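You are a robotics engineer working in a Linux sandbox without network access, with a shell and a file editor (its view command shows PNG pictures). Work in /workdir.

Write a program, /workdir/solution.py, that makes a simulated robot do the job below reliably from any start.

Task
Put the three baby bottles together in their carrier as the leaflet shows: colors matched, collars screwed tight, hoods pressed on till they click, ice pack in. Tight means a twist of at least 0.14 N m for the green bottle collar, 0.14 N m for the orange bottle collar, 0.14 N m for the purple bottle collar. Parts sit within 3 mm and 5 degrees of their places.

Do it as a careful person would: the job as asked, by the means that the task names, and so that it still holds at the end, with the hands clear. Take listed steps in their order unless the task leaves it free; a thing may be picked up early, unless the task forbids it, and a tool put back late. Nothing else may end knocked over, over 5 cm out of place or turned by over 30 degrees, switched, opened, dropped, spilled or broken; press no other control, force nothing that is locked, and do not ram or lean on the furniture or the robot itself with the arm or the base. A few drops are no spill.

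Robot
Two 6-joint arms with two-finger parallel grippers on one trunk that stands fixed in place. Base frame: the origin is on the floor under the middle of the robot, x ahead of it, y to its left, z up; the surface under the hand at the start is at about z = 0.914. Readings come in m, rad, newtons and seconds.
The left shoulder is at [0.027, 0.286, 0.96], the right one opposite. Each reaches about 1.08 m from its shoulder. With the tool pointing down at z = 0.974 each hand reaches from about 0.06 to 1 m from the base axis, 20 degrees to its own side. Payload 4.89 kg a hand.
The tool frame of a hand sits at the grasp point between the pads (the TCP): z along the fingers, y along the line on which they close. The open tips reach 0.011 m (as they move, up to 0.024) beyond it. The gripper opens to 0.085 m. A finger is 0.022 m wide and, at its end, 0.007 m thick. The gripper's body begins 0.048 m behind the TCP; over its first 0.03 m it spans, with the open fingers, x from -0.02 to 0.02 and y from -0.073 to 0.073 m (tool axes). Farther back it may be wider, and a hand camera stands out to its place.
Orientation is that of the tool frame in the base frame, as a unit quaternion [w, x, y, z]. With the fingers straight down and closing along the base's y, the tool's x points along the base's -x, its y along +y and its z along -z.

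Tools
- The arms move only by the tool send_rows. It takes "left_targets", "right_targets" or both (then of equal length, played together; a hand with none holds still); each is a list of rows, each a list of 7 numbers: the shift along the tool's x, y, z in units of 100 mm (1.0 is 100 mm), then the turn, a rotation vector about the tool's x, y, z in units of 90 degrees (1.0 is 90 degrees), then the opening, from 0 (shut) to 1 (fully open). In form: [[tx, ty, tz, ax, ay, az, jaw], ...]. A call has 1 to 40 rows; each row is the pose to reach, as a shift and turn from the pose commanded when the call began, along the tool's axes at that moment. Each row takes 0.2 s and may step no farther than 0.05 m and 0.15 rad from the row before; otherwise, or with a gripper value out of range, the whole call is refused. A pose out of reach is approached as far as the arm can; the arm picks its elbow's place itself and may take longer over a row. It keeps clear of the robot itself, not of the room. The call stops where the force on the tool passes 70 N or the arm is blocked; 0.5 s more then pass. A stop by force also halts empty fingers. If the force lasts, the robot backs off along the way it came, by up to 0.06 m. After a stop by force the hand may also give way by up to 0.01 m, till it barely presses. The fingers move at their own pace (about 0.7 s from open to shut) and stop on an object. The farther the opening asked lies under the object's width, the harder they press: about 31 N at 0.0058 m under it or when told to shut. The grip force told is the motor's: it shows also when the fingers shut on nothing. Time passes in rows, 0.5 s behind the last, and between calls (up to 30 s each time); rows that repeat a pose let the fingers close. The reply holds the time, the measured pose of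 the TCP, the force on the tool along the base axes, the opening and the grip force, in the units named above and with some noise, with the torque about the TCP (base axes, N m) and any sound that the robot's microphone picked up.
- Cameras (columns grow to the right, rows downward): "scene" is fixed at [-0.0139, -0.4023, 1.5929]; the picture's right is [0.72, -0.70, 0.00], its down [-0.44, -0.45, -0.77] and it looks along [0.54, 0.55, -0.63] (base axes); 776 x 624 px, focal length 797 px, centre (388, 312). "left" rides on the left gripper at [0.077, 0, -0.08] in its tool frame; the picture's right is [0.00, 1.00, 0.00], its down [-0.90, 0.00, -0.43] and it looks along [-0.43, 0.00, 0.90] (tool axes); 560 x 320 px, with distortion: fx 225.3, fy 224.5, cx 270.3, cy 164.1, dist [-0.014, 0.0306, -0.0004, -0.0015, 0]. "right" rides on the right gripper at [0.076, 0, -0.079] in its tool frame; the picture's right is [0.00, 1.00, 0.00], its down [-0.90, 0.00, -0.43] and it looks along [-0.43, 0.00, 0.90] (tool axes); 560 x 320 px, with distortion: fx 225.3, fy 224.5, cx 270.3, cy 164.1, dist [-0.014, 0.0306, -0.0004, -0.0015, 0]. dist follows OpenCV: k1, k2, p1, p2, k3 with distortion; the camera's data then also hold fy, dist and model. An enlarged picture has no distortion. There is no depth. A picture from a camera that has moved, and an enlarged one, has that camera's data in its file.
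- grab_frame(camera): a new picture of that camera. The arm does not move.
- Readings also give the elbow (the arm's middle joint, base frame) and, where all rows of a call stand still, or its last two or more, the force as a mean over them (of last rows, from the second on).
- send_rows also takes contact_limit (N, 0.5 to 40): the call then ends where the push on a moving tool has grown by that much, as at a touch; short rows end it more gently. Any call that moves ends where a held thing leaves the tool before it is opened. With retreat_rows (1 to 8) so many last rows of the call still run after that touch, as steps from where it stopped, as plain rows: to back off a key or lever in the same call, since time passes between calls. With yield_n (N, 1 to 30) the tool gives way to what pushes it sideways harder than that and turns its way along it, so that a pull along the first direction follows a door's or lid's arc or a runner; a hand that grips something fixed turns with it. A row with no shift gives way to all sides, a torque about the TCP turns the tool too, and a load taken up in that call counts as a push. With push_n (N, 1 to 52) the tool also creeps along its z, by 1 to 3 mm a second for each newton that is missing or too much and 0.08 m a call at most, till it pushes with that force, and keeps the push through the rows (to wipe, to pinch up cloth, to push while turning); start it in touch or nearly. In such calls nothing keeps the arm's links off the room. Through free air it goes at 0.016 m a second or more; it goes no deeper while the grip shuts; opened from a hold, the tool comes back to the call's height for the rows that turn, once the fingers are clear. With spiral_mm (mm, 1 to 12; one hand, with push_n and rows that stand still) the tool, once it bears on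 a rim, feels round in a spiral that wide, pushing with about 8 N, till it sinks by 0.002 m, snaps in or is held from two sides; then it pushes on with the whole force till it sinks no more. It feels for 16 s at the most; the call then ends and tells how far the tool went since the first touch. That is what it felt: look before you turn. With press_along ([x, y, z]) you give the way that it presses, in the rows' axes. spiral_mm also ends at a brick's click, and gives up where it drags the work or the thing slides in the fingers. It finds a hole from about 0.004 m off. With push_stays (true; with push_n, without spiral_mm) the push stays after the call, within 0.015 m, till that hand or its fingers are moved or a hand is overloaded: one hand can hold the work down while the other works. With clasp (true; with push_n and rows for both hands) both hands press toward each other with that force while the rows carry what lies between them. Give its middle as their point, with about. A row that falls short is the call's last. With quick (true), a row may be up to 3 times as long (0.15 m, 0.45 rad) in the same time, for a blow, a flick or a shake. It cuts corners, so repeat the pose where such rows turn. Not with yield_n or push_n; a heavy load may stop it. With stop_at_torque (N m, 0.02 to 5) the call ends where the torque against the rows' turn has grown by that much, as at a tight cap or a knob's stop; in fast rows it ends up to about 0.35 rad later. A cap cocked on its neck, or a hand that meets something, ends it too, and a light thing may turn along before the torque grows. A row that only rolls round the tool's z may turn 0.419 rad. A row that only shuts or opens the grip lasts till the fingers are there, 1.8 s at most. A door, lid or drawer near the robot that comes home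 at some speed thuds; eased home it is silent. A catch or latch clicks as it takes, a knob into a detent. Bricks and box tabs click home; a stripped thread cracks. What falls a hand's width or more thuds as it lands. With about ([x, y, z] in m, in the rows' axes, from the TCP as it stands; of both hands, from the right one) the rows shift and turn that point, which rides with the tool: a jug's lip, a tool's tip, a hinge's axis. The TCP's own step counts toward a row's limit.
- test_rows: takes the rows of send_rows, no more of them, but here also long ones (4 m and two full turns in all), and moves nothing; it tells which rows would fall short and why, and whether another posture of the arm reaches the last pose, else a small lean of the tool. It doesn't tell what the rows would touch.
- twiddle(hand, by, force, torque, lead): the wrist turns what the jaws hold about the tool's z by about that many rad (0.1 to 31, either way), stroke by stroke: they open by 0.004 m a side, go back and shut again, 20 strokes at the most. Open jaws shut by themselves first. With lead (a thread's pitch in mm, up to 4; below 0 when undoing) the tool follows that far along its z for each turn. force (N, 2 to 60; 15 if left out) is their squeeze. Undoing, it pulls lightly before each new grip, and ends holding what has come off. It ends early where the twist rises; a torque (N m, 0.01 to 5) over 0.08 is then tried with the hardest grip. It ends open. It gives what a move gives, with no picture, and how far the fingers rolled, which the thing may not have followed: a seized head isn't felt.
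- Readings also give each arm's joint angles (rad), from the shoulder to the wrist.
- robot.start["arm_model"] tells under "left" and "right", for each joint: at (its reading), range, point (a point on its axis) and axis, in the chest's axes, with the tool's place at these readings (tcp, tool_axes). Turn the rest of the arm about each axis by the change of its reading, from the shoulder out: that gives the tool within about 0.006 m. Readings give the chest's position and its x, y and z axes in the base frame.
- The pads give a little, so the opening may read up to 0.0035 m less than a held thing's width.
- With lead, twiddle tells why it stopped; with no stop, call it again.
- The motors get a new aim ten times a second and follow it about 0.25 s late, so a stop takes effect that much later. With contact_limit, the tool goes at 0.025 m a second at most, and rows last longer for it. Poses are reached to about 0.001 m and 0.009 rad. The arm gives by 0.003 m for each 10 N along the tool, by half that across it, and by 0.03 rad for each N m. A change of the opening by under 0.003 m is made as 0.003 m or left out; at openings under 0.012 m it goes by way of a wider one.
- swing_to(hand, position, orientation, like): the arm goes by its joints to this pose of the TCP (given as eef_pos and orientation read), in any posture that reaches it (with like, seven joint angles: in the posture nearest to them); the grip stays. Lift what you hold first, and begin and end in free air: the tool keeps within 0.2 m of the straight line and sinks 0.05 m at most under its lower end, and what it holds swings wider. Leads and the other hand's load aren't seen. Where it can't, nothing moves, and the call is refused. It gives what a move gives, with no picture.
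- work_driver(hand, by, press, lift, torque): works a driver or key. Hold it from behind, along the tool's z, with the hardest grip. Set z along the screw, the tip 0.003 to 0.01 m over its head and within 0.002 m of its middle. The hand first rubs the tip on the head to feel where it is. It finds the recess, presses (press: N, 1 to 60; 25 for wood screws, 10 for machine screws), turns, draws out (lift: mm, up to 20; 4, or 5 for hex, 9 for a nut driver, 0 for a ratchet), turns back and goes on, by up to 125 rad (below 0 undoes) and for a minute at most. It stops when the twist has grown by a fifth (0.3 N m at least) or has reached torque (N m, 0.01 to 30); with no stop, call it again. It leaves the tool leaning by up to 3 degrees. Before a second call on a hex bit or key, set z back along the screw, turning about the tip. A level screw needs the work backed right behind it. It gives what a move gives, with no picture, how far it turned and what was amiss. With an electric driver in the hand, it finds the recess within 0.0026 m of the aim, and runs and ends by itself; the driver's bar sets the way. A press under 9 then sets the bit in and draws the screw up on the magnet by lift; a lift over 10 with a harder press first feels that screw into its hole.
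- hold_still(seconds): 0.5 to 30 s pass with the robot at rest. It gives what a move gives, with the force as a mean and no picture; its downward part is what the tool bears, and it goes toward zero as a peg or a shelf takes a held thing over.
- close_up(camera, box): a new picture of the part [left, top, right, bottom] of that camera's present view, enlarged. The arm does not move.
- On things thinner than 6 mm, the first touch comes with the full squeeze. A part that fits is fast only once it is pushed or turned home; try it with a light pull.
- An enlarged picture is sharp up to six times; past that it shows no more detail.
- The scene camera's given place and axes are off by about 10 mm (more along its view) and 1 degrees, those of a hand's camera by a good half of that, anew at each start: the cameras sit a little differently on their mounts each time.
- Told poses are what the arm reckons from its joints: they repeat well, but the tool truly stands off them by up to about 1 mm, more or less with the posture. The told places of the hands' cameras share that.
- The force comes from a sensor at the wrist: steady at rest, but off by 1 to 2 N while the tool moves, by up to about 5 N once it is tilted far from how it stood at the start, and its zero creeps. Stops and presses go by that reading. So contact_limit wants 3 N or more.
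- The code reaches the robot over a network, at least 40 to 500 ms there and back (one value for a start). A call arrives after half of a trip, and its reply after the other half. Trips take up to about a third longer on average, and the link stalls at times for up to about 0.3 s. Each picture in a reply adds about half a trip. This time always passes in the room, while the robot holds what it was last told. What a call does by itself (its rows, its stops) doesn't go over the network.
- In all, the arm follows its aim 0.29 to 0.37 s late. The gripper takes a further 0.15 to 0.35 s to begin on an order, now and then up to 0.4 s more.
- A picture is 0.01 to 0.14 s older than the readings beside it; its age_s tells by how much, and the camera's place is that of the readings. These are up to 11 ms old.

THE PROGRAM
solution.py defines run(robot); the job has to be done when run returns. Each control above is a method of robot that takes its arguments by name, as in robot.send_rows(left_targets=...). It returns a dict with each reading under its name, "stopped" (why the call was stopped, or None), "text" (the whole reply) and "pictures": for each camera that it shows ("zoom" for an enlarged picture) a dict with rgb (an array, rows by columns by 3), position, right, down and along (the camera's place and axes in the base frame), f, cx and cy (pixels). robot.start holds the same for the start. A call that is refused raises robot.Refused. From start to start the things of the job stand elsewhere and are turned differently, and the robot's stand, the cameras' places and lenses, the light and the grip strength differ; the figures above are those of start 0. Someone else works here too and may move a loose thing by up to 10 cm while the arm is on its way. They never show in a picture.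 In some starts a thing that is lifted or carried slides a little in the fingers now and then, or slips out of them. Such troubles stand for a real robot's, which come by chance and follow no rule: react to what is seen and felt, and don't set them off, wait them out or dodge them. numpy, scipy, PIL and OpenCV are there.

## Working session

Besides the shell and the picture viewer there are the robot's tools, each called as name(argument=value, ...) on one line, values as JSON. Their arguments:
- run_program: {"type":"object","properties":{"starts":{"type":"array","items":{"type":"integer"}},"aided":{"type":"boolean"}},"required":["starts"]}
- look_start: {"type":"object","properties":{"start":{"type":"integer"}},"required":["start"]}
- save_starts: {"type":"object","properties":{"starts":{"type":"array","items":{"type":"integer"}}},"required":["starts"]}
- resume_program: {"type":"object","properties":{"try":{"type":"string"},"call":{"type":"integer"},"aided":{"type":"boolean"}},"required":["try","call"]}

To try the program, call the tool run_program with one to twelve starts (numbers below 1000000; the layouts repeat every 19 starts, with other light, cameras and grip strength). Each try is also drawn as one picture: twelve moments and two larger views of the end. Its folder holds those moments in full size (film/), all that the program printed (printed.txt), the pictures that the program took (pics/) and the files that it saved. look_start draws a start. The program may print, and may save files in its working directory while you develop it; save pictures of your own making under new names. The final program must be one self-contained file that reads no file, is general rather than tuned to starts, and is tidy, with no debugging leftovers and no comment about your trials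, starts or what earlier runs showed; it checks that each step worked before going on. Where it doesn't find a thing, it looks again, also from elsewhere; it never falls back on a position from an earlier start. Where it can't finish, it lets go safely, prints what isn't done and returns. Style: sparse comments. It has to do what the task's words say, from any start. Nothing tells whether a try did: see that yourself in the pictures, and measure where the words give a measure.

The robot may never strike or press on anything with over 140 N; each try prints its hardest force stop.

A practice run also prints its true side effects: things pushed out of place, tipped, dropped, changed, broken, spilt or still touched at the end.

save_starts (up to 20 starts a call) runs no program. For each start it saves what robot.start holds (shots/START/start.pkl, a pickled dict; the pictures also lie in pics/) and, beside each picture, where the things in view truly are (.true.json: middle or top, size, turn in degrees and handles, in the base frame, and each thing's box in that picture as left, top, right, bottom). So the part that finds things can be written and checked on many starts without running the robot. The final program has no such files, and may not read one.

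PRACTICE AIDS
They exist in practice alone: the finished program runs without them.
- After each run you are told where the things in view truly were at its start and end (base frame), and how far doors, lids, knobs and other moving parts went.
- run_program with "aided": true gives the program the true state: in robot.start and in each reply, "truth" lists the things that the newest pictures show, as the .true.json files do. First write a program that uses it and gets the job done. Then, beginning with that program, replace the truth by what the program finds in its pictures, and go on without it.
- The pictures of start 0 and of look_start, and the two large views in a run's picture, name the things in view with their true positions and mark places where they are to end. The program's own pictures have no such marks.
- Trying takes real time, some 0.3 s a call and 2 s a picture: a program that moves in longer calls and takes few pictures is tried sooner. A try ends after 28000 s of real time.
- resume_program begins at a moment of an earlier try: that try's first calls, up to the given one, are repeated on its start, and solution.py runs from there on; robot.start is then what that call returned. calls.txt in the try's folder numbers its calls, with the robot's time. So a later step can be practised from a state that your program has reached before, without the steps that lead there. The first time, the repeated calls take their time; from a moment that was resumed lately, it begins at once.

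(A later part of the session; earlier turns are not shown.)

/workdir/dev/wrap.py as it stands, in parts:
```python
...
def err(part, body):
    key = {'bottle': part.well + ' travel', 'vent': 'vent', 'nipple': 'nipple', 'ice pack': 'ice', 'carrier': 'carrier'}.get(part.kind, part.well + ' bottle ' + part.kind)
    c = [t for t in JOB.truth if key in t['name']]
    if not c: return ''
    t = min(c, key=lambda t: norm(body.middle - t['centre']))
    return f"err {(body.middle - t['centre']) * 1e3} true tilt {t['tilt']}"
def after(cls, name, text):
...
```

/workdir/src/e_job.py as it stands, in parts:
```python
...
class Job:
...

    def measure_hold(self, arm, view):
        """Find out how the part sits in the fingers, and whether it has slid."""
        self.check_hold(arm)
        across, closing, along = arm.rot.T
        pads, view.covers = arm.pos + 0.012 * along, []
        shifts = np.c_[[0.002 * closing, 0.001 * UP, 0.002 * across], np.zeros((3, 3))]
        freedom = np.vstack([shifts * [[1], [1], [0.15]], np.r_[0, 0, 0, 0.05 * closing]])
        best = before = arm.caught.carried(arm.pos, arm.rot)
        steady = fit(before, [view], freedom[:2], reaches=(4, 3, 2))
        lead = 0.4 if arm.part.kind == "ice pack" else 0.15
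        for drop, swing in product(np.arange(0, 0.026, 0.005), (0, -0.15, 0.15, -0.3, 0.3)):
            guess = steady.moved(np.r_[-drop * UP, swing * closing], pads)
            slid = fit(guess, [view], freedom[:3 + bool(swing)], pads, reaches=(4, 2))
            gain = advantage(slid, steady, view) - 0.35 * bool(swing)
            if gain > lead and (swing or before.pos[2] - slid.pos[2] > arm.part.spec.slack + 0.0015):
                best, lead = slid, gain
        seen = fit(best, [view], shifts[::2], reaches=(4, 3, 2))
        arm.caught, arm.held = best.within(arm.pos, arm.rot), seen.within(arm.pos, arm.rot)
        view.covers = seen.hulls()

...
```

run_program(starts=[71,72,73,74,75,76,77,78,79,80,81,82], aided=true)

```text
start 71: the program ran to its end; ended at 1078 s after 654 calls; force stops 0; side effects: none; picture: runs/021_start71/film.png
truly, at the start (base frame, m): bottle carrier middle [0.537, 0.2, 0.932], turned -74.0 degrees; green travel bottle middle [0.535, 0.398, 0.969], turned -76.0 degrees; vent tube middle [0.593, 0.512, 0.977], turned -75.0 degrees; bottle nipple middle [0.342, 0.076, 0.934], turned -117.0 degrees; orange travel bottle middle [0.678, 0.394, 0.969], turned -65.0 degrees; vent tube middle [0.646, 0.526, 0.977], turned -75.0 degrees; bottle nipple middle [0.419, 0.008, 0.934], turned -83.0 degrees; purple travel bottle middle [0.447, 0.407, 0.969], turned -118.0 degrees; vent tube middle [0.7, 0.541, 0.977], turned -75.0 degrees; bottle nipple middle [0.619, -0.026, 0.934], turned -96.0 degrees; ice pack middle [0.376, 0.401, 0.951], turned -88.0 degrees; green bottle collar middle [0.644, -0.101, 0.924], turned -68.0 degrees; green bottle hood middle [0.511, -0.161, 0.937], turned -86.0 degrees; orange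 bottle collar middle [0.354, -0.006, 0.924], turned -113.0 degrees; orange bottle hood middle [0.668, -0.187, 0.937], turned -114.0 degrees; purple bottle collar middle [0.486, -0.078, 0.924], turned -81.0 degrees
truly, at the end (base frame, m): bottle carrier middle [0.537, 0.2, 0.932], turned -74.0 degrees; green travel bottle middle [0.499, 0.271, 0.975], turned -72.0 degrees; vent tube middle [0.542, 0.123, 0.994], turned -72.0 degrees; orange travel bottle middle [0.522, 0.197, 0.975], turned -106.0 degrees; vent tube middle [0.522, 0.197, 0.994], turned -72.0 degrees; purple travel bottle middle [0.542, 0.122, 0.975], turned -159.0 degrees; ice pack middle [0.58, 0.214, 0.957], turned 107.0 degrees; green bottle collar middle [0.499, 0.271, 1.03], turned -40.0 degrees; green bottle hood middle [0.499, 0.271, 1.058], turned -70.0 degrees; orange bottle collar middle [0.522, 0.197, 1.03], turned -99.0 degrees; orange bottle hood middle [0.522, 0.197, 1.058], turned -52.0 degrees; purple bottle collar middle [0.542, 0.122, 1.03], turned -44.0 degrees; purple bottle hood middle [0.542, 0.122, 1.058], turned -71.0 degrees
purple collar: stopped in row 6 (right hand): the held thing left the tool; the commanded pose is now the measured one
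real 1850 cpu 24 sim 1078.5 calls 654

start 72: the program ran to its end; ended at 974 s after 612 calls; force stops 0; side effects: none; picture: runs/021_start72/film.png
truly, at the start (base frame, m): bottle carrier middle [0.493, 0.161, 0.932], turned -113.0 degrees; green travel bottle middle [0.507, 0.403, 0.969], turned -73.0 degrees; vent tube middle [0.618, 0.52, 0.977], turned -110.0 degrees; bottle nipple middle [0.427, -0.025, 0.934], turned -106.0 degrees; orange travel bottle middle [0.711, 0.325, 0.969], turned -68.0 degrees; vent tube middle [0.67, 0.501, 0.977], turned -110.0 degrees; bottle nipple middle [0.493, -0.011, 0.934], turned -82.0 degrees; purple travel bottle middle [0.376, 0.405, 0.969], turned -129.0 degrees; vent tube middle [0.722, 0.482, 0.977], turned -110.0 degrees; bottle nipple middle [0.623, -0.01, 0.934], turned -85.0 degrees; ice pack middle [0.46, 0.535, 0.951], turned -87.0 degrees; green bottle collar middle [0.631, -0.076, 0.924], turned -90.0 degrees; green bottle hood middle [0.545, -0.164, 0.937], turned -91.0 degrees; orange bottle collar middle [0.451, -0.102, 0.924], turned -60.0 degrees; orange bottle hood middle [0.607, -0.221, 0.937], turned -95.0 degrees; purple bottle collar middle [0.535, -0.089, 0.924], turned -102.0 degrees
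truly, at the end (base frame, m): bottle carrier middle [0.493, 0.161, 0.932], turned -113.0 degrees; green travel bottle middle [0.508, 0.24, 0.975], turned -104.0 degrees; vent tube middle [0.508, 0.241, 0.994], turned -144.0 degrees; orange travel bottle middle [0.477, 0.169, 0.975], turned -150.0 degrees; vent tube middle [0.447, 0.096, 0.994], turned -154.0 degrees; purple travel bottle middle [0.447, 0.096, 0.975], turned 147.0 degrees; vent tube middle [0.478, 0.168, 0.994], turned -145.0 degrees; ice pack middle [0.535, 0.144, 0.957], turned 67.0 degrees; green bottle collar middle [0.508, 0.24, 1.03], turned -111.0 degrees; green bottle hood middle [0.508, 0.24, 1.058], turned -115.0 degrees; orange bottle collar middle [0.477, 0.169, 1.03], turned -85.0 degrees; orange bottle hood middle [0.477, 0.169, 1.058], turned -118.0 degrees; purple bottle collar middle [0.447, 0.096, 1.03], turned -85.0 degrees; purple bottle hood middle [0.447, 0.096, 1.058], turned -97.0 degrees
real 1690 cpu 22 sim 973.6 calls 612

start 73: the program ran to its end; ended at 1080 s after 619 calls; force stops 0; side effects: none; picture: runs/021_start73/film.png
truly, at the start (base frame, m): bottle carrier middle [0.558, 0.189, 0.932], turned -91.0 degrees; green travel bottle middle [0.436, 0.309, 0.969], turned -93.0 degrees; vent tube middle [0.492, 0.55, 0.977], turned -98.0 degrees; bottle nipple middle [0.343, 0.017, 0.934], turned -63.0 degrees; orange travel bottle middle [0.567, 0.429, 0.969], turned -94.0 degrees; vent tube middle [0.547, 0.543, 0.977], turned -98.0 degrees; bottle nipple middle [0.467, 0.008, 0.934], turned -90.0 degrees; purple travel bottle middle [0.419, 0.421, 0.969], turned -91.0 degrees; vent tube middle [0.601, 0.536, 0.977], turned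 -98.0 degrees; bottle nipple middle [0.686, -0.002, 0.934], turned -62.0 degrees; ice pack middle [0.394, 0.535, 0.951], turned -103.0 degrees; green bottle collar middle [0.602, -0.099, 0.924], turned -94.0 degrees; green bottle hood middle [0.532, -0.159, 0.937], turned -81.0 degrees; orange bottle collar middle [0.393, -0.085, 0.924], turned -85.0 degrees; orange bottle hood middle [0.724, -0.07, 0.937], turned -110.0 degrees; purple bottle collar middle [0.533, -0.075, 0.924], turned -84.0 degrees
truly, at the end (base frame, m): bottle carrier middle [0.558, 0.186, 0.932], turned -91.0 degrees; green travel bottle middle [0.544, 0.264, 0.975], turned -113.0 degrees; vent tube middle [0.538, 0.109, 0.994], turned -114.0 degrees; orange travel bottle middle [0.542, 0.185, 0.975], turned -152.0 degrees; vent tube middle [0.543, 0.264, 0.994], turned -122.0 degrees; purple travel bottle middle [0.538, 0.108, 0.975], turned -151.0 degrees; vent tube middle [0.543, 0.186, 0.994], turned -113.0 degrees; ice pack middle [0.603, 0.186, 0.957], turned 88.0 degrees; green bottle collar middle [0.544, 0.264, 1.03], turned -106.0 degrees; green bottle hood middle [0.544, 0.264, 1.058], turned -80.0 degrees; orange bottle collar middle [0.542, 0.185, 1.03], turned -87.0 degrees; orange bottle hood middle [0.542, 0.185, 1.058], turned -111.0 degrees; purple bottle collar middle [0.538, 0.108, 1.03], turned -89.0 degrees; purple bottle hood middle [0.538, 0.108, 1.058], turned -86.0 degrees; vent drying stand middle [0.547, 0.543, 0.963], turned -98.0 degrees
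real 1885 cpu 21 sim 1080.1 calls 619

start 74: the program ran to its end; ended at 1480 s after 943 calls; force stops 0; side effects: none; picture: runs/021_start74/film.png
truly, at the start (base frame, m): bottle carrier middle [0.472, 0.175, 0.932], turned -78.0 degrees; green travel bottle middle [0.52, 0.366, 0.969], turned -71.0 degrees; vent tube middle [0.5, 0.498, 0.977], turned -89.0 degrees; bottle nipple middle [0.434, -0.01, 0.934], turned -73.0 degrees; orange travel bottle middle [0.642, 0.311, 0.969], turned -74.0 degrees; vent tube middle [0.555, 0.499, 0.977], turned -89.0 degrees; bottle nipple middle [0.539, -0.023, 0.934], turned -103.0 degrees; purple travel bottle middle [0.428, 0.358, 0.969], turned -90.0 degrees; vent tube middle [0.61, 0.501, 0.977], turned -89.0 degrees; bottle nipple middle [0.613, -0.004, 0.934], turned -89.0 degrees; ice pack middle [0.369, 0.496, 0.951], turned -97.0 degrees; green bottle collar middle [0.603, -0.084, 0.924], turned -101.0 degrees; green bottle hood middle [0.519, -0.157, 0.937], turned -97.0 degrees; orange bottle collar middle [0.439, -0.113, 0.924], turned -85.0 degrees; orange bottle hood middle [0.728, -0.088, 0.937], turned -117.0 degrees; purple bottle collar middle [0.512, -0.092, 0.924], turned -84.0 degrees
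truly, at the end (base frame, m): bottle carrier middle [0.472, 0.175, 0.932], turned -78.0 degrees; green travel bottle middle [0.439, 0.247, 0.975], turned -74.0 degrees; vent tube middle [0.472, 0.094, 0.994], turned -87.0 degrees; orange travel bottle middle [0.456, 0.171, 0.975], turned 116.0 degrees; vent tube middle [0.456, 0.17, 0.994], turned -92.0 degrees; purple travel bottle middle [0.472, 0.095, 0.975], turned -134.0 degrees; vent tube middle [0.438, 0.246, 0.994], turned -82.0 degrees; ice pack middle [0.516, 0.184, 0.957], turned 101.0 degrees; green bottle collar middle [0.439, 0.247, 1.03], turned -101.0 degrees; green bottle hood middle [0.439, 0.247, 1.058], turned -86.0 degrees; orange bottle collar middle [0.456, 0.171, 1.03], turned -72.0 degrees; orange bottle hood middle [0.456, 0.171, 1.058], turned -150.0 degrees; purple bottle collar middle [0.472, 0.095, 1.03], turned -13.0 degrees; purple bottle hood middle [0.472, 0.095, 1.058], turned -79.0 degrees; vent drying stand middle [0.555, 0.499, 0.963], turned -89.0 degrees
orange bottle: stopped in row 5 (left hand): the held thing left the tool; the commanded pose is now the measured one
green collar: stopped in row 6 (right hand): the held thing left the tool; the commanded pose is now the measured one
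ice pack: stopped in row 5 (left hand): the held thing left the tool; the commanded pose is now the measured one
ice pack: stopped in row 6 (left hand): the held thing left the tool; the commanded pose is now the measured one
ice pack: the hand fell short
ice pack: the ice pack did not stay in its place
ice pack: the ice pack did not stay in its place
Not done: ice pack (there is no room to grip the ice pack)
real 2333 cpu 40 sim 1480.0 calls 943

start 75: the program ran to its end; ended at 1060 s after 606 calls; force stops 0; side effects: none; picture: runs/021_start75/film.png
truly, at the start (base frame, m): bottle carrier middle [0.488, 0.193, 0.932], turned -80.0 degrees; green travel bottle middle [0.53, 0.383, 0.969], turned -79.0 degrees; vent tube middle [0.614, 0.538, 0.977], turned -117.0 degrees; bottle nipple middle [0.325, 0.082, 0.934], turned -96.0 degrees; orange travel bottle middle [0.613, 0.378, 0.969], turned -64.0 degrees; vent tube middle [0.663, 0.513, 0.977], turned -117.0 degrees; bottle nipple middle [0.54, -0.026, 0.934], turned -84.0 degrees; purple travel bottle middle [0.389, 0.414, 0.969], turned -61.0 degrees; vent tube middle [0.711, 0.488, 0.977], turned -117.0 degrees; bottle nipple middle [0.596, 0.0, 0.934], turned -86.0 degrees; ice pack middle [0.391, 0.525, 0.951], turned -75.0 degrees; green bottle collar middle [0.613, -0.09, 0.924], turned -99.0 degrees; green bottle hood middle [0.534, -0.201, 0.937], turned -116.0 degrees; orange bottle collar middle [0.379, -0.029, 0.924], turned -82.0 degrees; orange bottle hood middle [0.696, -0.134, 0.937], turned -79.0 degrees; purple bottle collar middle [0.536, -0.096, 0.924], turned -80.0 degrees
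truly, at the end (base frame, m): bottle carrier middle [0.489, 0.192, 0.932], turned -80.0 degrees; green travel bottle middle [0.459, 0.266, 0.975], turned -80.0 degrees; vent tube middle [0.473, 0.19, 0.994], turned -116.0 degrees; orange travel bottle middle [0.473, 0.19, 0.975], turned -124.0 degrees; vent tube middle [0.459, 0.266, 0.994], turned -115.0 degrees; purple travel bottle middle [0.486, 0.112, 0.975], turned -137.0 degrees; vent tube middle [0.486, 0.113, 0.994], turned -118.0 degrees; ice pack middle [0.534, 0.2, 0.957], turned 99.0 degrees; green bottle collar middle [0.459, 0.266, 1.03], turned -92.0 degrees; green bottle hood middle [0.459, 0.266, 1.058], turned -106.0 degrees; orange bottle collar middle [0.473, 0.19, 1.03], turned -85.0 degrees; orange bottle hood middle [0.473, 0.19, 1.058], turned -69.0 degrees; purple bottle collar middle [0.486, 0.112, 1.03], turned -69.0 degrees; purple bottle hood middle [0.486, 0.112, 1.058], turned -79.0 degrees
real 1796 cpu 21 sim 1060.3 calls 606

start 76: the program ran to its end; ended at 1112 s after 614 calls; force stops 0; side effects: none; picture: runs/021_start76/film.png
truly, at the start (base frame, m): bottle carrier middle [0.525, 0.189, 0.932], turned -65.0 degrees; green travel bottle middle [0.539, 0.429, 0.969], turned -109.0 degrees; vent tube middle [0.471, 0.545, 0.977], turned -92.0 degrees; bottle nipple middle [0.431, -0.004, 0.934], turned -91.0 degrees; orange travel bottle middle [0.624, 0.418, 0.969], turned -95.0 degrees; vent tube middle [0.525, 0.543, 0.977], turned -92.0 degrees; bottle nipple middle [0.523, -0.008, 0.934], turned -101.0 degrees; purple travel bottle middle [0.361, 0.391, 0.969], turned -80.0 degrees; vent tube middle [0.58, 0.541, 0.977], turned -92.0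 degrees; bottle nipple middle [0.612, 0.008, 0.934], turned -77.0 degrees; ice pack middle [0.399, 0.537, 0.951], turned -93.0 degrees; green bottle collar middle [0.597, -0.07, 0.924], turned -92.0 degrees; green bottle hood middle [0.515, -0.175, 0.937], turned -84.0 degrees; orange bottle collar middle [0.349, -0.026, 0.924], turned -94.0 degrees; orange bottle hood middle [0.67, -0.16, 0.937], turned -113.0 degrees; purple bottle collar middle [0.42, -0.09, 0.924], turned -123.0 degrees
truly, at the end (base frame, m): bottle carrier middle [0.525, 0.189, 0.932], turned -65.0 degrees; green travel bottle middle [0.475, 0.252, 0.975], turned -92.0 degrees; vent tube middle [0.542, 0.111, 0.994], turned -74.0 degrees; orange travel bottle middle [0.51, 0.183, 0.975], turned -35.0 degrees; vent tube middle [0.511, 0.183, 0.994], turned -77.0 degrees; purple travel bottle middle [0.542, 0.111, 0.975], turned -17.0 degrees; vent tube middle [0.474, 0.253, 0.994], turned -73.0 degrees; ice pack middle [0.566, 0.209, 0.957], turned 115.0 degrees; green bottle collar middle [0.475, 0.252, 1.03], turned -65.0 degrees; green bottle hood middle [0.475, 0.252, 1.058], turned -58.0 degrees; orange bottle collar middle [0.51, 0.183, 1.03], turned -67.0 degrees; orange bottle hood middle [0.51, 0.183, 1.058], turned -87.0 degrees; purple bottle collar middle [0.542, 0.111, 1.03], turned -99.0 degrees; purple bottle hood middle [0.542, 0.111, 1.058], turned -33.0 degrees; vent drying stand middle [0.525, 0.543, 0.963], turned -92.0 degrees
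real 1855 cpu 22 sim 1111.5 calls 614

start 77: the program ran to its end; ended at 1052 s after 649 calls; force stops 0; side effects: none; picture: runs/021_start77/film.png
truly, at the start (base frame, m): bottle carrier middle [0.512, 0.196, 0.932], turned -84.0 degrees; green travel bottle middle [0.535, 0.421, 0.969], turned -102.0 degrees; vent tube middle [0.565, 0.529, 0.977], turned -81.0 degrees; bottle nipple middle [0.445, 0.005, 0.934], turned -99.0 degrees; orange travel bottle middle [0.645, 0.427, 0.969], turned -95.0 degrees; vent tube middle [0.619, 0.537, 0.977], turned -81.0 degrees; bottle nipple middle [0.512, -0.051, 0.934], turned -109.0 degrees; purple travel bottle middle [0.371, 0.392, 0.969], turned -77.0 degrees; vent tube middle [0.674, 0.545, 0.977], turned -81.0 degrees; bottle nipple middle [0.569, -0.029, 0.934], turned -78.0 degrees; ice pack middle [0.468, 0.499, 0.951], turned -93.0 degrees; green bottle collar middle [0.611, -0.113, 0.924], turned -60.0 degrees; green bottle hood middle [0.538, -0.189, 0.937], turned -76.0 degrees; orange bottle collar middle [0.366, -0.047, 0.924], turned -60.0 degrees; orange bottle hood middle [0.7, -0.141, 0.937], turned -96.0 degrees; purple bottle collar middle [0.444, -0.108, 0.924], turned -101.0 degrees
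truly, at the end (base frame, m): bottle carrier middle [0.512, 0.196, 0.932], turned -84.0 degrees; green travel bottle middle [0.487, 0.272, 0.975], turned -105.0 degrees; vent tube middle [0.503, 0.116, 0.994], turned -90.0 degrees; orange travel bottle middle [0.496, 0.193, 0.975], turned -151.0 degrees; vent tube middle [0.496, 0.194, 0.994], turned -92.0 degrees; purple travel bottle middle [0.504, 0.116, 0.975], turned -131.0 degrees; ice pack middle [0.557, 0.201, 0.957], turned 95.0 degrees; green bottle collar middle [0.487, 0.272, 1.03], turned -54.0 degrees; green bottle hood middle [0.487, 0.272, 1.058], turned -70.0 degrees; orange bottle collar middle [0.496, 0.193, 1.03], turned -60.0 degrees; orange bottle hood middle [0.496, 0.193, 1.058], turned -90.0 degrees; purple bottle collar middle [0.504, 0.116, 1.03], turned -101.0 degrees; purple bottle hood middle [0.504, 0.116, 1.058], turned -51.0 degrees; vent drying stand middle [0.619, 0.537, 0.963], turned -81.0 degrees
real 1891 cpu 23 sim 1052.3 calls 649

start 78: the program ran to its end; ended at 1042 s after 629 calls; force stops 0; side effects: none; picture: runs/021_start78/film.png
truly, at the start (base frame, m): bottle carrier middle [0.503, 0.172, 0.932], turned -79.0 degrees; green travel bottle middle [0.532, 0.395, 0.969], turned -77.0 degrees; vent tube middle [0.499, 0.536, 0.977], turned -111.0 degrees; bottle nipple middle [0.338, 0.124, 0.934], turned -128.0 degrees; orange travel bottle middle [0.668, 0.353, 0.969], turned -74.0 degrees; vent tube middle [0.55, 0.516, 0.977], turned -111.0 degrees; bottle nipple middle [0.541, -0.003, 0.934], turned -119.0 degrees; purple travel bottle middle [0.412, 0.354, 0.969], turned -84.0 degrees; vent tube middle [0.602, 0.496, 0.977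], turned -111.0 degrees; bottle nipple middle [0.622, -0.035, 0.934], turned -102.0 degrees; ice pack middle [0.416, 0.557, 0.951], turned -99.0 degrees; green bottle collar middle [0.605, -0.113, 0.924], turned -94.0 degrees; green bottle hood middle [0.508, -0.203, 0.937], turned -72.0 degrees; orange bottle collar middle [0.457, -0.087, 0.924], turned -99.0 degrees; orange bottle hood middle [0.598, -0.212, 0.937], turned -83.0 degrees; purple bottle collar middle [0.529, -0.088, 0.924], turned -104.0 degrees
truly, at the end (base frame, m): bottle carrier middle [0.503, 0.172, 0.932], turned -79.0 degrees; green travel bottle middle [0.471, 0.244, 0.975], turned -75.0 degrees; vent tube middle [0.485, 0.167, 0.994], turned -123.0 degrees; orange travel bottle middle [0.485, 0.167, 0.975], turned -128.0 degrees; vent tube middle [0.471, 0.245, 0.994], turned -110.0 degrees; purple travel bottle middle [0.501, 0.092, 0.975], turned -134.0 degrees; vent tube middle [0.501, 0.091, 0.994], turned -115.0 degrees; ice pack middle [0.547, 0.18, 0.957], turned 101.0 degrees; green bottle collar middle [0.471, 0.244, 1.03], turned -84.0 degrees; green bottle hood middle [0.471, 0.244, 1.058], turned -62.0 degrees; orange bottle collar middle [0.485, 0.167, 1.03], turned -99.0 degrees; orange bottle hood middle [0.485, 0.167, 1.058], turned -72.0 degrees; purple bottle collar middle [0.501, 0.092, 1.03], turned -97.0 degrees; purple bottle hood middle [0.501, 0.092, 1.058], turned -100.0 degrees; vent drying stand middle [0.55, 0.516, 0.963], turned -111.0 degrees
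real 1873 cpu 23 sim 1041.7 calls 629

start 79: the program ran to its end; ended at 1256 s after 669 calls; force stops 0; side effects: none; picture: runs/021_start79/film.png
truly, at the start (base frame, m): bottle carrier middle [0.506, 0.194, 0.932], turned -112.0 degrees; green travel bottle middle [0.527, 0.387, 0.969], turned -91.0 degrees; vent tube middle [0.616, 0.493, 0.977], turned -100.0 degrees; bottle nipple middle [0.453, -0.023, 0.934], turned -117.0 degrees; orange travel bottle middle [0.672, 0.367, 0.969], turned -70.0 degrees; vent tube middle [0.671, 0.484, 0.977], turned -100.0 degrees; bottle nipple middle [0.536, -0.041, 0.934], turned -63.0 degrees; purple travel bottle middle [0.444, 0.403, 0.969], turned -125.0 degrees; vent tube middle [0.725, 0.475, 0.977], turned -100.0 degrees; bottle nipple middle [0.626, -0.027, 0.934], turned -94.0 degrees; ice pack middle [0.476, 0.522, 0.951], turned -121.0 degrees; green bottle collar middle [0.646, -0.09, 0.924], turned -83.0 degrees; green bottle hood middle [0.512, -0.217, 0.937], turned -107.0 degrees; orange bottle collar middle [0.41, -0.117, 0.924], turned -83.0 degrees; orange bottle hood middle [0.665, -0.206, 0.937], turned -101.0 degrees; purple bottle collar middle [0.522, -0.134, 0.924], turned -101.0 degrees
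truly, at the end (base frame, m): bottle carrier middle [0.506, 0.194, 0.932], turned -112.0 degrees; green travel bottle middle [0.52, 0.272, 0.975], turned -130.0 degrees; orange travel bottle middle [0.491, 0.2, 0.975], turned -153.0 degrees; vent tube middle [0.459, 0.128, 0.994], turned -136.0 degrees; purple travel bottle middle [0.459, 0.128, 0.975], turned 150.0 degrees; vent tube middle [0.491, 0.2, 0.994], turned -139.0 degrees; ice pack middle [0.548, 0.177, 0.957], turned 68.0 degrees; green bottle collar middle [0.52, 0.272, 1.03], turned -122.0 degrees; green bottle hood middle [0.52, 0.272, 1.058], turned -128.0 degrees; orange bottle collar middle [0.491, 0.2, 1.03], turned -112.0 degrees; orange bottle hood middle [0.491, 0.2, 1.058], turned -170.0 degrees; purple bottle collar middle [0.459, 0.128, 1.03], turned -162.0 degrees; purple bottle hood middle [0.459, 0.128, 1.058], turned -159.0 degrees
real 2192 cpu 22 sim 1255.5 calls 669

start 80: the program ran to its end; ended at 246 s after 179 calls; force stops 0; side effects: none; picture: runs/021_start80/film.png
truly, at the start (base frame, m): bottle carrier middle [0.523, 0.18, 0.932], turned -83.0 degrees; green travel bottle middle [0.547, 0.383, 0.969], turned -110.0 degrees; vent tube middle [0.493, 0.495, 0.977], turned -56.0 degrees; bottle nipple middle [0.439, -0.037, 0.934], turned -68.0 degrees; orange travel bottle middle [0.725, 0.369, 0.969], turned -90.0 degrees; vent tube middle [0.539, 0.526, 0.977], turned -56.0 degrees; bottle nipple middle [0.513, 0.01, 0.934], turned -93.0 degrees; purple travel bottle middle [0.393, 0.305, 0.969], turned -103.0 degrees; vent tube middle [0.584, 0.557, 0.977], turned -56.0 degrees; bottle nipple middle [0.626, -0.021, 0.934], turned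 -93.0 degrees; ice pack middle [0.375, 0.548, 0.951], turned -87.0 degrees; green bottle collar middle [0.673, -0.089, 0.924], turned -90.0 degrees; green bottle hood middle [0.512, -0.197, 0.937], turned -107.0 degrees; orange bottle collar middle [0.348, -0.016, 0.924], turned -65.0 degrees; orange bottle hood middle [0.696, -0.194, 0.937], turned -121.0 degrees; purple bottle collar middle [0.582, -0.081, 0.924], turned -81.0 degrees
truly, at the end (base frame, m): bottle carrier middle [0.523, 0.18, 0.932], turned -83.0 degrees; green travel bottle middle [0.497, 0.255, 0.975], turned -100.0 degrees; vent tube middle [0.493, 0.495, 0.977], turned -56.0 degrees; bottle nipple middle [0.439, -0.037, 0.934], turned -68.0 degrees; orange travel bottle middle [0.506, 0.178, 0.975], turned -128.0 degrees; vent tube middle [0.539, 0.526, 0.977], turned -56.0 degrees; bottle nipple middle [0.513, 0.01, 0.934], turned -93.0 degrees; purple travel bottle middle [0.301, 0.471, 0.94], turned 146.0 degrees; vent tube middle [0.584, 0.557, 0.977], turned -56.0 degrees; bottle nipple middle [0.626, -0.021, 0.934], turned -93.0 degrees; ice pack middle [0.375, 0.548, 0.951], turned -87.0 degrees; green bottle collar middle [0.673, -0.089, 0.924], turned -90.0 degrees; green bottle hood middle [0.512, -0.197, 0.937], turned -107.0 degrees; orange bottle collar middle [0.348, -0.016, 0.924], turned -65.0 degrees; orange bottle hood middle [0.696, -0.194, 0.937], turned -121.0 degrees; purple bottle collar middle [0.582, -0.081, 0.924], turned -81.0 degrees
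green bottle: stopped in row 5 (left hand): the held thing left the tool; the commanded pose is now the measured one
purple bottle: stopped in row 6 (left hand): the held thing left the tool; the commanded pose is now the measured one
purple bottle: the hand fell short
purple bottle: the hand fell short
purple bottle: the hand fell short
purple bottle: the hand fell short
purple bottle: the hand fell short
purple bottle: the hand fell short
purple bottle: the hand fell short
purple bottle: the hand fell short
purple bottle: the hand fell short
green vent: the hand fell short
green vent: the hand fell short
green vent: the hand fell short
green vent: the hand fell short
green vent: the hand fell short
orange vent: the hand fell short
orange vent: the hand fell short
orange vent: the hand fell short
orange vent: the hand fell short
orange vent: the hand fell short
green vent: the hand fell short
green vent: the hand fell short
green vent: the hand fell short
green vent: the hand fell short
green vent: the hand fell short
orange vent: the hand fell short
orange vent: the hand fell short
orange vent: the hand fell short
orange vent: the hand fell short
orange vent: the hand fell short
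ice pack: the hand fell short
ice pack: the hand fell short
ice pack: the hand fell short
ice pack: the hand fell short
ice pack: the hand fell short
ice pack: the hand fell short
ice pack: the hand fell short
ice pack: the hand fell short
ice pack: the hand fell short
ice pack: the hand fell short
Stopped: the hand fell short
Not done: purple bottle (it could not be put in its place)
Not done: green vent (it could not be put in its place)
Not done: orange vent (it could not be put in its place)
Not done: purple vent (not reached)
Not done: green nipple (not reached)
Not done: orange nipple (not reached)
Not done: purple nipple (not reached)
Not done: green collar (not reached)
Not done: orange collar (not reached)
Not done: purple collar (not reached)
Not done: green hood (not reached)
Not done: orange hood (not reached)
Not done: purple hood (not reached)
Not done: ice pack (it could not be put in its place)
real 293 cpu 14 sim 245.5 calls 179

start 81: the program ran to its end; ended at 1449 s after 778 calls; force stops 0; side effects: none; picture: runs/021_start81/film.png
truly, at the start (base frame, m): bottle carrier middle [0.529, 0.182, 0.932], turned -73.0 degrees; green travel bottle middle [0.513, 0.374, 0.969], turned -80.0 degrees; vent tube middle [0.534, 0.489, 0.977], turned -56.0 degrees; bottle nipple middle [0.461, 0.002, 0.934], turned -87.0 degrees; orange travel bottle middle [0.666, 0.319, 0.969], turned -88.0 degrees; vent tube middle [0.579, 0.52, 0.977], turned -56.0 degrees; bottle nipple middle [0.523, -0.007, 0.934], turned -106.0 degrees; purple travel bottle middle [0.391, 0.394, 0.969], turned -127.0 degrees; vent tube middle [0.625, 0.551, 0.977], turned -56.0 degrees; bottle nipple middle [0.666, -0.002, 0.934], turned -115.0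 degrees; ice pack middle [0.399, 0.565, 0.951], turned -74.0 degrees; green bottle collar middle [0.623, -0.088, 0.924], turned -87.0 degrees; green bottle hood middle [0.522, -0.177, 0.937], turned -111.0 degrees; orange bottle collar middle [0.358, -0.008, 0.924], turned -104.0 degrees; orange bottle hood middle [0.662, -0.189, 0.937], turned -95.0 degrees; purple bottle collar middle [0.543, -0.099, 0.924], turned -69.0 degrees
truly, at the end (base frame, m): bottle carrier middle [0.529, 0.182, 0.932], turned -73.0 degrees; green travel bottle middle [0.492, 0.251, 0.975], turned -78.0 degrees; vent tube middle [0.537, 0.101, 0.994], turned -61.0 degrees; orange travel bottle middle [0.513, 0.176, 0.975], turned -116.0 degrees; vent tube middle [0.513, 0.177, 0.994], turned -39.0 degrees; purple travel bottle middle [0.536, 0.101, 0.975], turned -85.0 degrees; vent tube middle [0.492, 0.252, 0.994], turned -55.0 degrees; ice pack middle [0.572, 0.196, 0.957], turned 107.0 degrees; green bottle collar middle [0.492, 0.251, 1.03], turned -75.0 degrees; green bottle hood middle [0.492, 0.251, 1.058], turned -94.0 degrees; orange bottle collar middle [0.358, -0.008, 0.924], turned -104.0 degrees; orange bottle hood middle [0.662, -0.189, 0.937], turned -95.0 degrees; purple bottle collar middle [0.536, 0.101, 1.03], turned -65.0 degrees; purple bottle hood middle [0.536, 0.101, 1.058], turned -95.0 degrees; vent drying stand middle [0.579, 0.52, 0.963], turned -56.0 degrees
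orange nipple: the orange nipple did not stay in its place
Not done: orange nipple (there is no room to grip the orange nipple)
Not done: orange collar (not reached)
Not done: orange hood (not reached)
real 2268 cpu 44 sim 1449.3 calls 778

start 82: the program ran to its end; ended at 1249 s after 648 calls; force stops 0; side effects: none; picture: runs/021_start82/film.png
truly, at the start (base frame, m): bottle carrier middle [0.584, 0.177, 0.932], turned -76.0 degrees; green travel bottle middle [0.546, 0.423, 0.969], turned -75.0 degrees; vent tube middle [0.559, 0.516, 0.977], turned -89.0 degrees; bottle nipple middle [0.473, -0.036, 0.934], turned -84.0 degrees; orange travel bottle middle [0.647, 0.382, 0.969], turned -108.0 degrees; vent tube middle [0.614, 0.517, 0.977], turned -89.0 degrees; bottle nipple middle [0.532, -0.004, 0.934], turned -98.0 degrees; purple travel bottle middle [0.44, 0.356, 0.969], turned -114.0 degrees; vent tube middle [0.669, 0.518, 0.977], turned -89.0 degrees; bottle nipple middle [0.626, -0.006, 0.934], turned -86.0 degrees; ice pack middle [0.363, 0.394, 0.951], turned -93.0 degrees; green bottle collar middle [0.601, -0.074, 0.924], turned -69.0 degrees; green bottle hood middle [0.515, -0.157, 0.937], turned -95.0 degrees; orange bottle collar middle [0.376, -0.047, 0.924], turned -80.0 degrees; orange bottle hood middle [0.682, -0.116, 0.937], turned -125.0 degrees; purple bottle collar middle [0.444, -0.096, 0.924], turned -87.0 degrees
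truly, at the end (base frame, m): bottle carrier middle [0.584, 0.177, 0.932], turned -76.0 degrees; green travel bottle middle [0.548, 0.248, 0.975], turned -74.0 degrees; vent tube middle [0.587, 0.098, 0.994], turned -87.0 degrees; orange travel bottle middle [0.567, 0.173, 0.975], turned -153.0 degrees; vent tube middle [0.566, 0.173, 0.994], turned -93.0 degrees; purple travel bottle middle [0.587, 0.098, 0.975], turned -158.0 degrees; vent tube middle [0.548, 0.247, 0.994], turned -83.0 degrees; ice pack middle [0.628, 0.19, 0.957], turned 104.0 degrees; green bottle collar middle [0.548, 0.248, 1.03], turned -62.0 degrees; green bottle hood middle [0.548, 0.248, 1.058], turned -81.0 degrees; orange bottle collar middle [0.567, 0.173, 1.03], turned -117.0 degrees; orange bottle hood middle [0.567, 0.173, 1.058], turned -156.0 degrees; purple bottle collar middle [0.587, 0.098, 1.03], turned -76.0 degrees; purple bottle hood middle [0.587, 0.098, 1.058], turned -103.0 degrees; vent drying stand middle [0.614, 0.517, 0.963], turned -89.0 degrees
ice pack: the ice pack did not stay in its place
Not done: ice pack (there is no room to grip the ice pack)
real 2109 cpu 26 sim 1249.1 calls 648
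```

```bash
cd /workdir; t(){ sed 's/  */ /g; s/; the commanded pose is now the measured one//; s/true tilt/tt/; s/measure_hold/mh/' | cut -c1-190; }; echo 80; sed -n 1,48p runs/021_start80/trace.txt | t; echo 82; tail -16 runs/021_start82/trace.txt | t
```

```text
80
 47.1 #33 survey c0.73 b0.49 b0.59 b0.61 v0.89 v0.93 v0.94 n0.80 n0.89 n0.90 c0.84 c0.88 c0.87 h0.90 h0.89 h0.91 i0.91
 57.1 #36 follow green bottle shift 0.3 0.55 err [0.2 0.9 0.3] tt 0
 64.0 #41 follow green bottle shift 0.1 0.55 err [0.2 0.8 0.3] tt 0
 66.6 #42 take green bottle left gap 0.0511 23.8 yaw 0.00 lean 0
 68.2 #43 ! send_rows rows<go<move stopped in row 5 (left hand): the held thing left the tool []
 91.3 #60 identify green bottle True [547.6 384.9 969.2] tilt 0 score 0.43 err [0.6 0.9 0.3] tt 0
 95.5 #63 follow green bottle shift 0.4 0.50 err [0.3 1.1 0.3] tt 0
 102.4 #68 follow green bottle shift 0.4 0.56 err [0.7 1. 0.3] tt 0
 104.8 #69 take green bottle left gap 0.0504 23.8 yaw 0.00 lean 0
 107.7 #72 mh [-1.3 0.9 18.9] pitch 2.4 0.57 err [1.1 0.5 1.8] tt 0
 109.9 #74 mh [-1.5 0.6 18.9] pitch 2.4 0.39 err [1.3 0.9 1.1] tt 3
 111.9 #76 mh [-1.3 0.6 18.9] pitch 2.4 0.34 err [1.2 1.1 1.7] tt 2
 118.7 #80 lower short 1.6 yaw -0.00 F [0.4 0. 0.9]
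 123.2 #84 confirm green bottle err [1.7 1.6 0.3] tt 0
 128.7 #88 follow orange bottle shift 0.9 0.59 err [-0.3 0.7 0.3] tt 0
 135.6 #93 follow orange bottle shift 0.4 0.55 err [0. 0.7 0.3] tt 0
 138.2 #94 take orange bottle left gap 0.0518 31.4 yaw 0.00 lean 0
 141.2 #97 mh [-0.7 1. 20.7] pitch -0.0 0.57 err [0.2 1.5 0.5] tt 0
 144.2 #99 mh [ 0.1 0.9 20.7] pitch 0.0 0.50 err [-0.1 0.6 -0.2] tt 1
 146.1 #101 mh [-0.1 1. 20.7] pitch 0.0 0.48 err [0.6 0.7 0.6] tt 0
 152.9 #105 lower short 0.1 yaw -0.78 F [0.2 0. 0.2]
 158.5 #109 confirm orange bottle err [-0. 1.3 0.3] tt 0
 163.9 #113 follow purple bottle shift 0.4 0.53 err [0.6 1.3 0.3] tt 0
 168.5 #116 follow purple bottle shift 0.4 0.52 err [0.7 1. 0.3] tt 0
 171.1 #117 take purple bottle left gap 0.0504 23.7 yaw 0.01 lean 0
 172.9 #118 ! send_rows rows<go<move stopped in row 6 (left hand): the held thing left the tool ['heard: thud']
 195.8 #135 identify purple bottle True [300.7 471.8 940.1] tilt 90 score 0.71 err [-0.3 0.8 0.1] tt 89
 205.3 #140 ! send_rows rows<go<move None ["left hand out of reach, approached as far as the arm can: row 3 (row 3: the arm would meet the robot's body; short by 0.008 m and 0.0 rad)"]
 205.3 #140 TROUBLE in take the hand fell short
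 206.3 #141 ! send_rows rows<go<move None ["left hand out of reach, approached as far as the arm can: row 1 (row 1: the arm would meet the robot's body; short by 0.019 m and 0.105 rad)"]
 206.3 #141 TROUBLE in take the hand fell short
 207.3 #142 ! send_rows rows<go<move None ["left hand out of reach, approached as far as the arm can: row 1 (row 1: the arm would meet the robot's body; short by 0.019 m and 0.105 rad)"]
 207.3 #142 TROUBLE in take the hand fell short
 208.4 #143 ! send_rows rows<go<move None ["left hand out of reach, approached as far as the arm can: row 1 (row 1: the arm would meet the robot's body; short by 0.019 m and 0.105 rad)"]
 208.4 #143 TROUBLE in take the hand fell short
 209.4 #144 ! send_rows rows<go<move None ["left hand out of reach, approached as far as the arm can: row 1 (row 1: the arm would meet the robot's body; short by 0.019 m and 0.105 rad)"]
 209.4 #144 TROUBLE in take the hand fell short
 210.4 #145 ! send_rows rows<go<move None ["left hand out of reach, approached as far as the arm can: row 1 (row 1: the arm would meet the robot's body; short by 0.019 m and 0.105 rad)"]
 210.4 #145 TROUBLE in take the hand fell short
 211.5 #146 ! send_rows rows<go<move None ["left hand out of reach, approached as far as the arm can: row 1 (row 1: the arm would meet the robot's body; short by 0.019 m and 0.105 rad)"]
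 211.5 #146 TROUBLE in take the hand fell short
 212.5 #147 ! send_rows rows<go<move None ["left hand out of reach, approached as far as the arm can: row 1 (row 1: the arm would meet the robot's body; short by 0.019 m and 0.105 rad)"]
 212.5 #147 TROUBLE in take the hand fell short
 213.5 #148 ! send_rows rows<go<move None ["left hand out of reach, approached as far as the arm can: row 1 (row 1: the arm would meet the robot's body; short by 0.019 m and 0.105 rad)"]
 213.5 #148 TROUBLE in take the hand fell short
 215.2 #149 ! send_rows rows<go<move None ["left hand out of reach, approached as far as the arm can: row 1 (row 1: the arm would meet the robot's body; short by 0.019 m and 0.105 rad)"]
 215.2 #149 TROUBLE in take the hand fell short
 216.1 #150 ! send_rows rows<go<move None ["left hand out of reach, approached as far as the arm can: row 1 (row 1: the arm would meet the robot's body; short by 0.019 m and 0.105 rad)"]
82
1138.4 #588 mh [-0.7 0.3 3.3] pitch -0.0 0.43 
1146.6 #592 lower short -0.5 yaw -0.00 F [-0.1 -0.4 1.4]
1151.6 #596 confirm purple hood 
1160.3 #600 ! send_rows rows<press None ['heard: snap']
1161.4 #601 press purple hood
1175.8 #609 follow ice pack shift 0.4 0.88 err [-1. -0.8 0.5] tt 0
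1182.3 #613 follow ice pack shift 0.3 0.89 err [-1.2 -0.9 0.5] tt 0
1185.5 #614 take ice pack left gap 0.0199 42.6 yaw 1.51 lean 0
1189.2 #617 mh [-38.3 0.5 42. ] pitch -0.0 0.80 err [-1. -0.9 0.5] tt 0
1199.0 #622 mh [-39. -0.2 42. ] pitch -0.0 0.83 err [-0.3 -0.3 -0.2] tt 1
1201.3 #624 mh [-39.2 -0.2 42. ] pitch -0.0 0.81 err [ 0.4 -0.8 -0.4] tt 1
1210.6 #626 lower short 1.4 yaw -1.57 F [ 0.3 -0.4 -0.9]
1215.7 #630 TROUBLE in confirm the ice pack did not stay in its place
1242.3 #646 identify ice pack True [628.7 188.2 960. ] tilt 4 score 0.82 err [ 0.7 -1.8 3. ] tt 0
1242.3 #646 TROUBLE in take there is no room to grip the ice pack
1242.3 #646 TROUBLE in take there is no room to grip the ice pack
```

```bash
cd /workdir; t(){ sed 's/  */ /g; s/; the commanded pose is now the measured one//; s/true tilt/tt/; s/measure_hold/mh/' | cut -c1-210; }; echo 74; sed -n '/press purple hood/,$p' runs/021_start74/trace.txt | t; echo 81; grep -A14 "take orange nipple" runs/021_start81/trace.txt | t; grep -l test_rows runs/*/calls.txt | head -3
```

```text
74
1127.3 #713 press purple hood
1139.4 #721 follow ice pack shift 0.6 0.89 err [-0.5 2. 0.5] tt 0
1145.8 #726 follow ice pack shift 0.3 0.91 err [-0.3 1.8 0.5] tt 0
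1148.2 #727 take ice pack left gap 0.02 30.9 yaw 1.44 lean 0
1149.8 #728 ! send_rows rows<go<move stopped in row 5 (left hand): the held thing left the tool []
1174.6 #746 identify ice pack True [402.3 501.7 923.6] tilt 90 score 0.80 err [-0.7 -0.3 -0.4] tt 90
1180.2 #748 follow ice pack shift 0.0 0.80 err [-0.7 -0.3 -0.4] tt 90
1184.4 #750 follow ice pack shift 0.0 0.80 err [-0.7 -0.3 -0.4] tt 90
1186.7 #751 take ice pack left gap 0.0748 30.5 yaw -1.24 lean 32
1188.3 #752 ! send_rows rows<go<move stopped in row 6 (left hand): the held thing left the tool []
1212.5 #769 identify ice pack True [395.7 511.7 923.6] tilt 90 score 0.81 err [-0.3 -0.3 -0.4] tt 90
1218.0 #771 follow ice pack shift 0.0 0.81 err [-0.3 -0.3 -0.4] tt 90
1224.3 #775 follow ice pack shift 0.0 0.81 err [-0.3 -0.3 -0.4] tt 90
1226.7 #776 take ice pack left gap 0.0752 30.0 yaw -1.22 lean 31
1230.5 #779 mh [-19.5 -0.4 23.3] pitch -14.1 0.66 err [-0.2 -2.4 0.8] tt 90
1242.0 #785 ! send_rows rows<go<move None ["left hand out of reach, approached as far as the arm can: row 5 (row 5: the arm would meet the robot's body; short by 0.006 m and 0.0 rad)"]
1242.0 #785 TROUBLE in set_down the hand fell short
1250.0 #790 mh [-17.9 -0.1 23.3] pitch -22.5 0.63 err [ 0.6 -0. -1.1] tt 90
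1253.8 #792 lower short 1.1 yaw 2.41 F [ 2.1 -1.9 -0.9]
1257.3 #794 set_down [ 540.9 334.6 1065.5] lean 59
1282.0 #812 identify ice pack True [550.4 328.4 967. ] tilt 90 score 0.74 err [ 0.4 -0.6 -2. ] tt 90
1290.7 #817 follow ice pack shift 0.0 0.74 err [ 0.4 -0.6 -2. ] tt 90
1297.1 #821 follow ice pack shift 0.0 0.74 err [ 0.4 -0.6 -2. ] tt 90
1299.5 #822 take ice pack left gap 0.02 31.2 yaw -2.06 lean 31
1302.9 #825 mh [ 3.1 -1.3 55.8] pitch 58.5 0.69 err [-1.8 -1.3 -0.7] tt 90
1316.8 #832 mh [ 4.7 -0.4 55.8] pitch 58.5 0.71 err [ 1.4 0. -0.7] tt 180
1320.7 #834 lower short -1.0 yaw 2.41 F [ 1.8 -1.5 -0.8]
1324.3 #836 set_down [ 506.7 354.8 1046.1] lean 58
1349.5 #854 identify ice pack True [548. 331.1 951.5] tilt 0 score 0.87 err [-1. 0.1 0.5] tt 180
1353.9 #857 follow ice pack shift 1.5 0.87 err [-0. -0.9 0.5] tt 180
1360.6 #862 follow ice pack shift 1.1 0.85 err [-1. -0.6 0.5] tt 180
1362.9 #863 take ice pack left gap 0.02 30.7 yaw -0.54 lean 0
1366.1 #866 mh [-39.4 -0.3 40.6] pitch 0.0 0.78 err [-0. -0.7 0.1] tt 179
1373.3 #871 mh [-41.1 0.2 40.6] pitch 0.0 0.73 err [-0.3 1.3 -0.2] tt 179
1374.9 #873 mh [-41.2 0.7 40.6] pitch 0.0 0.75 err [-0.2 1.4 -0.7] tt 179
1384.0 #877 lower short 31.3 yaw 1.57 F [ 1.1 -1.5 0.7]
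1385.2 #878 lower short 31.3 yaw 1.57 F [ 1.3 -1.5 1.2]
1390.8 #879 ! send_rows rows<insert<install stopped in row 3 (left hand): it sank and bears again, or is held from two sides ['the left tool went since the first touch: [0.0018, -0.0006, -0.0296]']
1392.0 #880 lower short 1.3 yaw 1.56 F [ 1. -1.7 0.9]
1396.3 #884 TROUBLE in confirm the ice pack did not stay in its place
1419.8 #902 identify ice pack True [517.6 183.7 959.2] tilt 3 score 0.84 err [ 1.6 -0.3 2.2] tt 180
1424.9 #905 follow ice pack shift 1.2 0.69 err [1. 0.6 2.2] tt 180
1431.3 #910 follow ice pack shift 1.9 0.57 err [0.3 2.1 2.2] tt 180
1433.8 #911 take ice pack left gap 0.0205 30.8 yaw -1.37 lean 3
1437.0 #914 mh [-38.8 -1.1 42. ] pitch -0.0 0.52 err [-0.1 0.7 1.9] tt 179
1438.3 #916 mh [-38.4 -1.2 42. ] pitch -0.0 0.55 err [-0.7 1.1 1.2] tt 178
1439.8 #918 mh [-38.8 -1.1 42. ] pitch -0.0 0.57 err [-0.5 0.4 1.9] tt 178
1450.3 #922 lower short 4.3 yaw -1.57 F [ 1.2 -1.6 -1.4]
1454.6 #926 TROUBLE in confirm the ice pack did not stay in its place
1475.0 #941 identify ice pack True [517.5 184.4 960.1] tilt 3 score 0.86 err [1.5 0.4 3.1] tt 180
1475.0 #941 TROUBLE in take there is no room to grip the ice pack
81
 367.1 #213 take orange nipple right gap 0.0244 17.2 yaw -0.00 lean 0
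 370.9 #216 mh [ 0.7 -1. 8.3] pitch -0.0 0.72 err [ 0. -0.7 0. ] tt 0
 373.7 #218 mh [-1.1 -1.1 18.4] pitch 0.0 0.25 err [ 2.5 -0.5 -10.3] tt 0
 375.7 #220 mh [-4.3 -1.8 18.4] pitch 0.0 0.44 err [ 5.4 -0.6 -10. ] tt 0
 382.7 #224 lower short 2.0 yaw -0.00 F [-0.6 -0.6 1.3]
 384.5 #225 ! send_rows rows<grip<release None ['heard: thud, thud']
 387.3 #228 TROUBLE in confirm the orange nipple did not stay in its place
 408.4 #240 identify orange nipple True [651.6 8.1 960.9] tilt 109 score 0.51 err [-14.4 10.1 26.9] tt 0
 421.3 #245 follow orange nipple shift 0.0 0.51 err [-14.4 10.1 26.9] tt 0
 428.6 #249 follow orange nipple shift 0.0 0.51 err [-14.4 10.1 26.9] tt 0
 463.5 #269 identify orange nipple False False False
 488.6 #284 identify orange nipple False False False
 511.1 #296 identify orange nipple True [386.1 548.7 960.9] tilt 109 score 0.43 err [-103.9 297.7 -91.1] tt 0
 522.7 #301 follow orange nipple shift None 0.43 err [-103.9 297.7 -91.1] tt 0
 548.2 #317 identify orange nipple False False False
runs/010_start8/calls.txt
runs/011_start8/calls.txt
runs/012_start8/calls.txt
```

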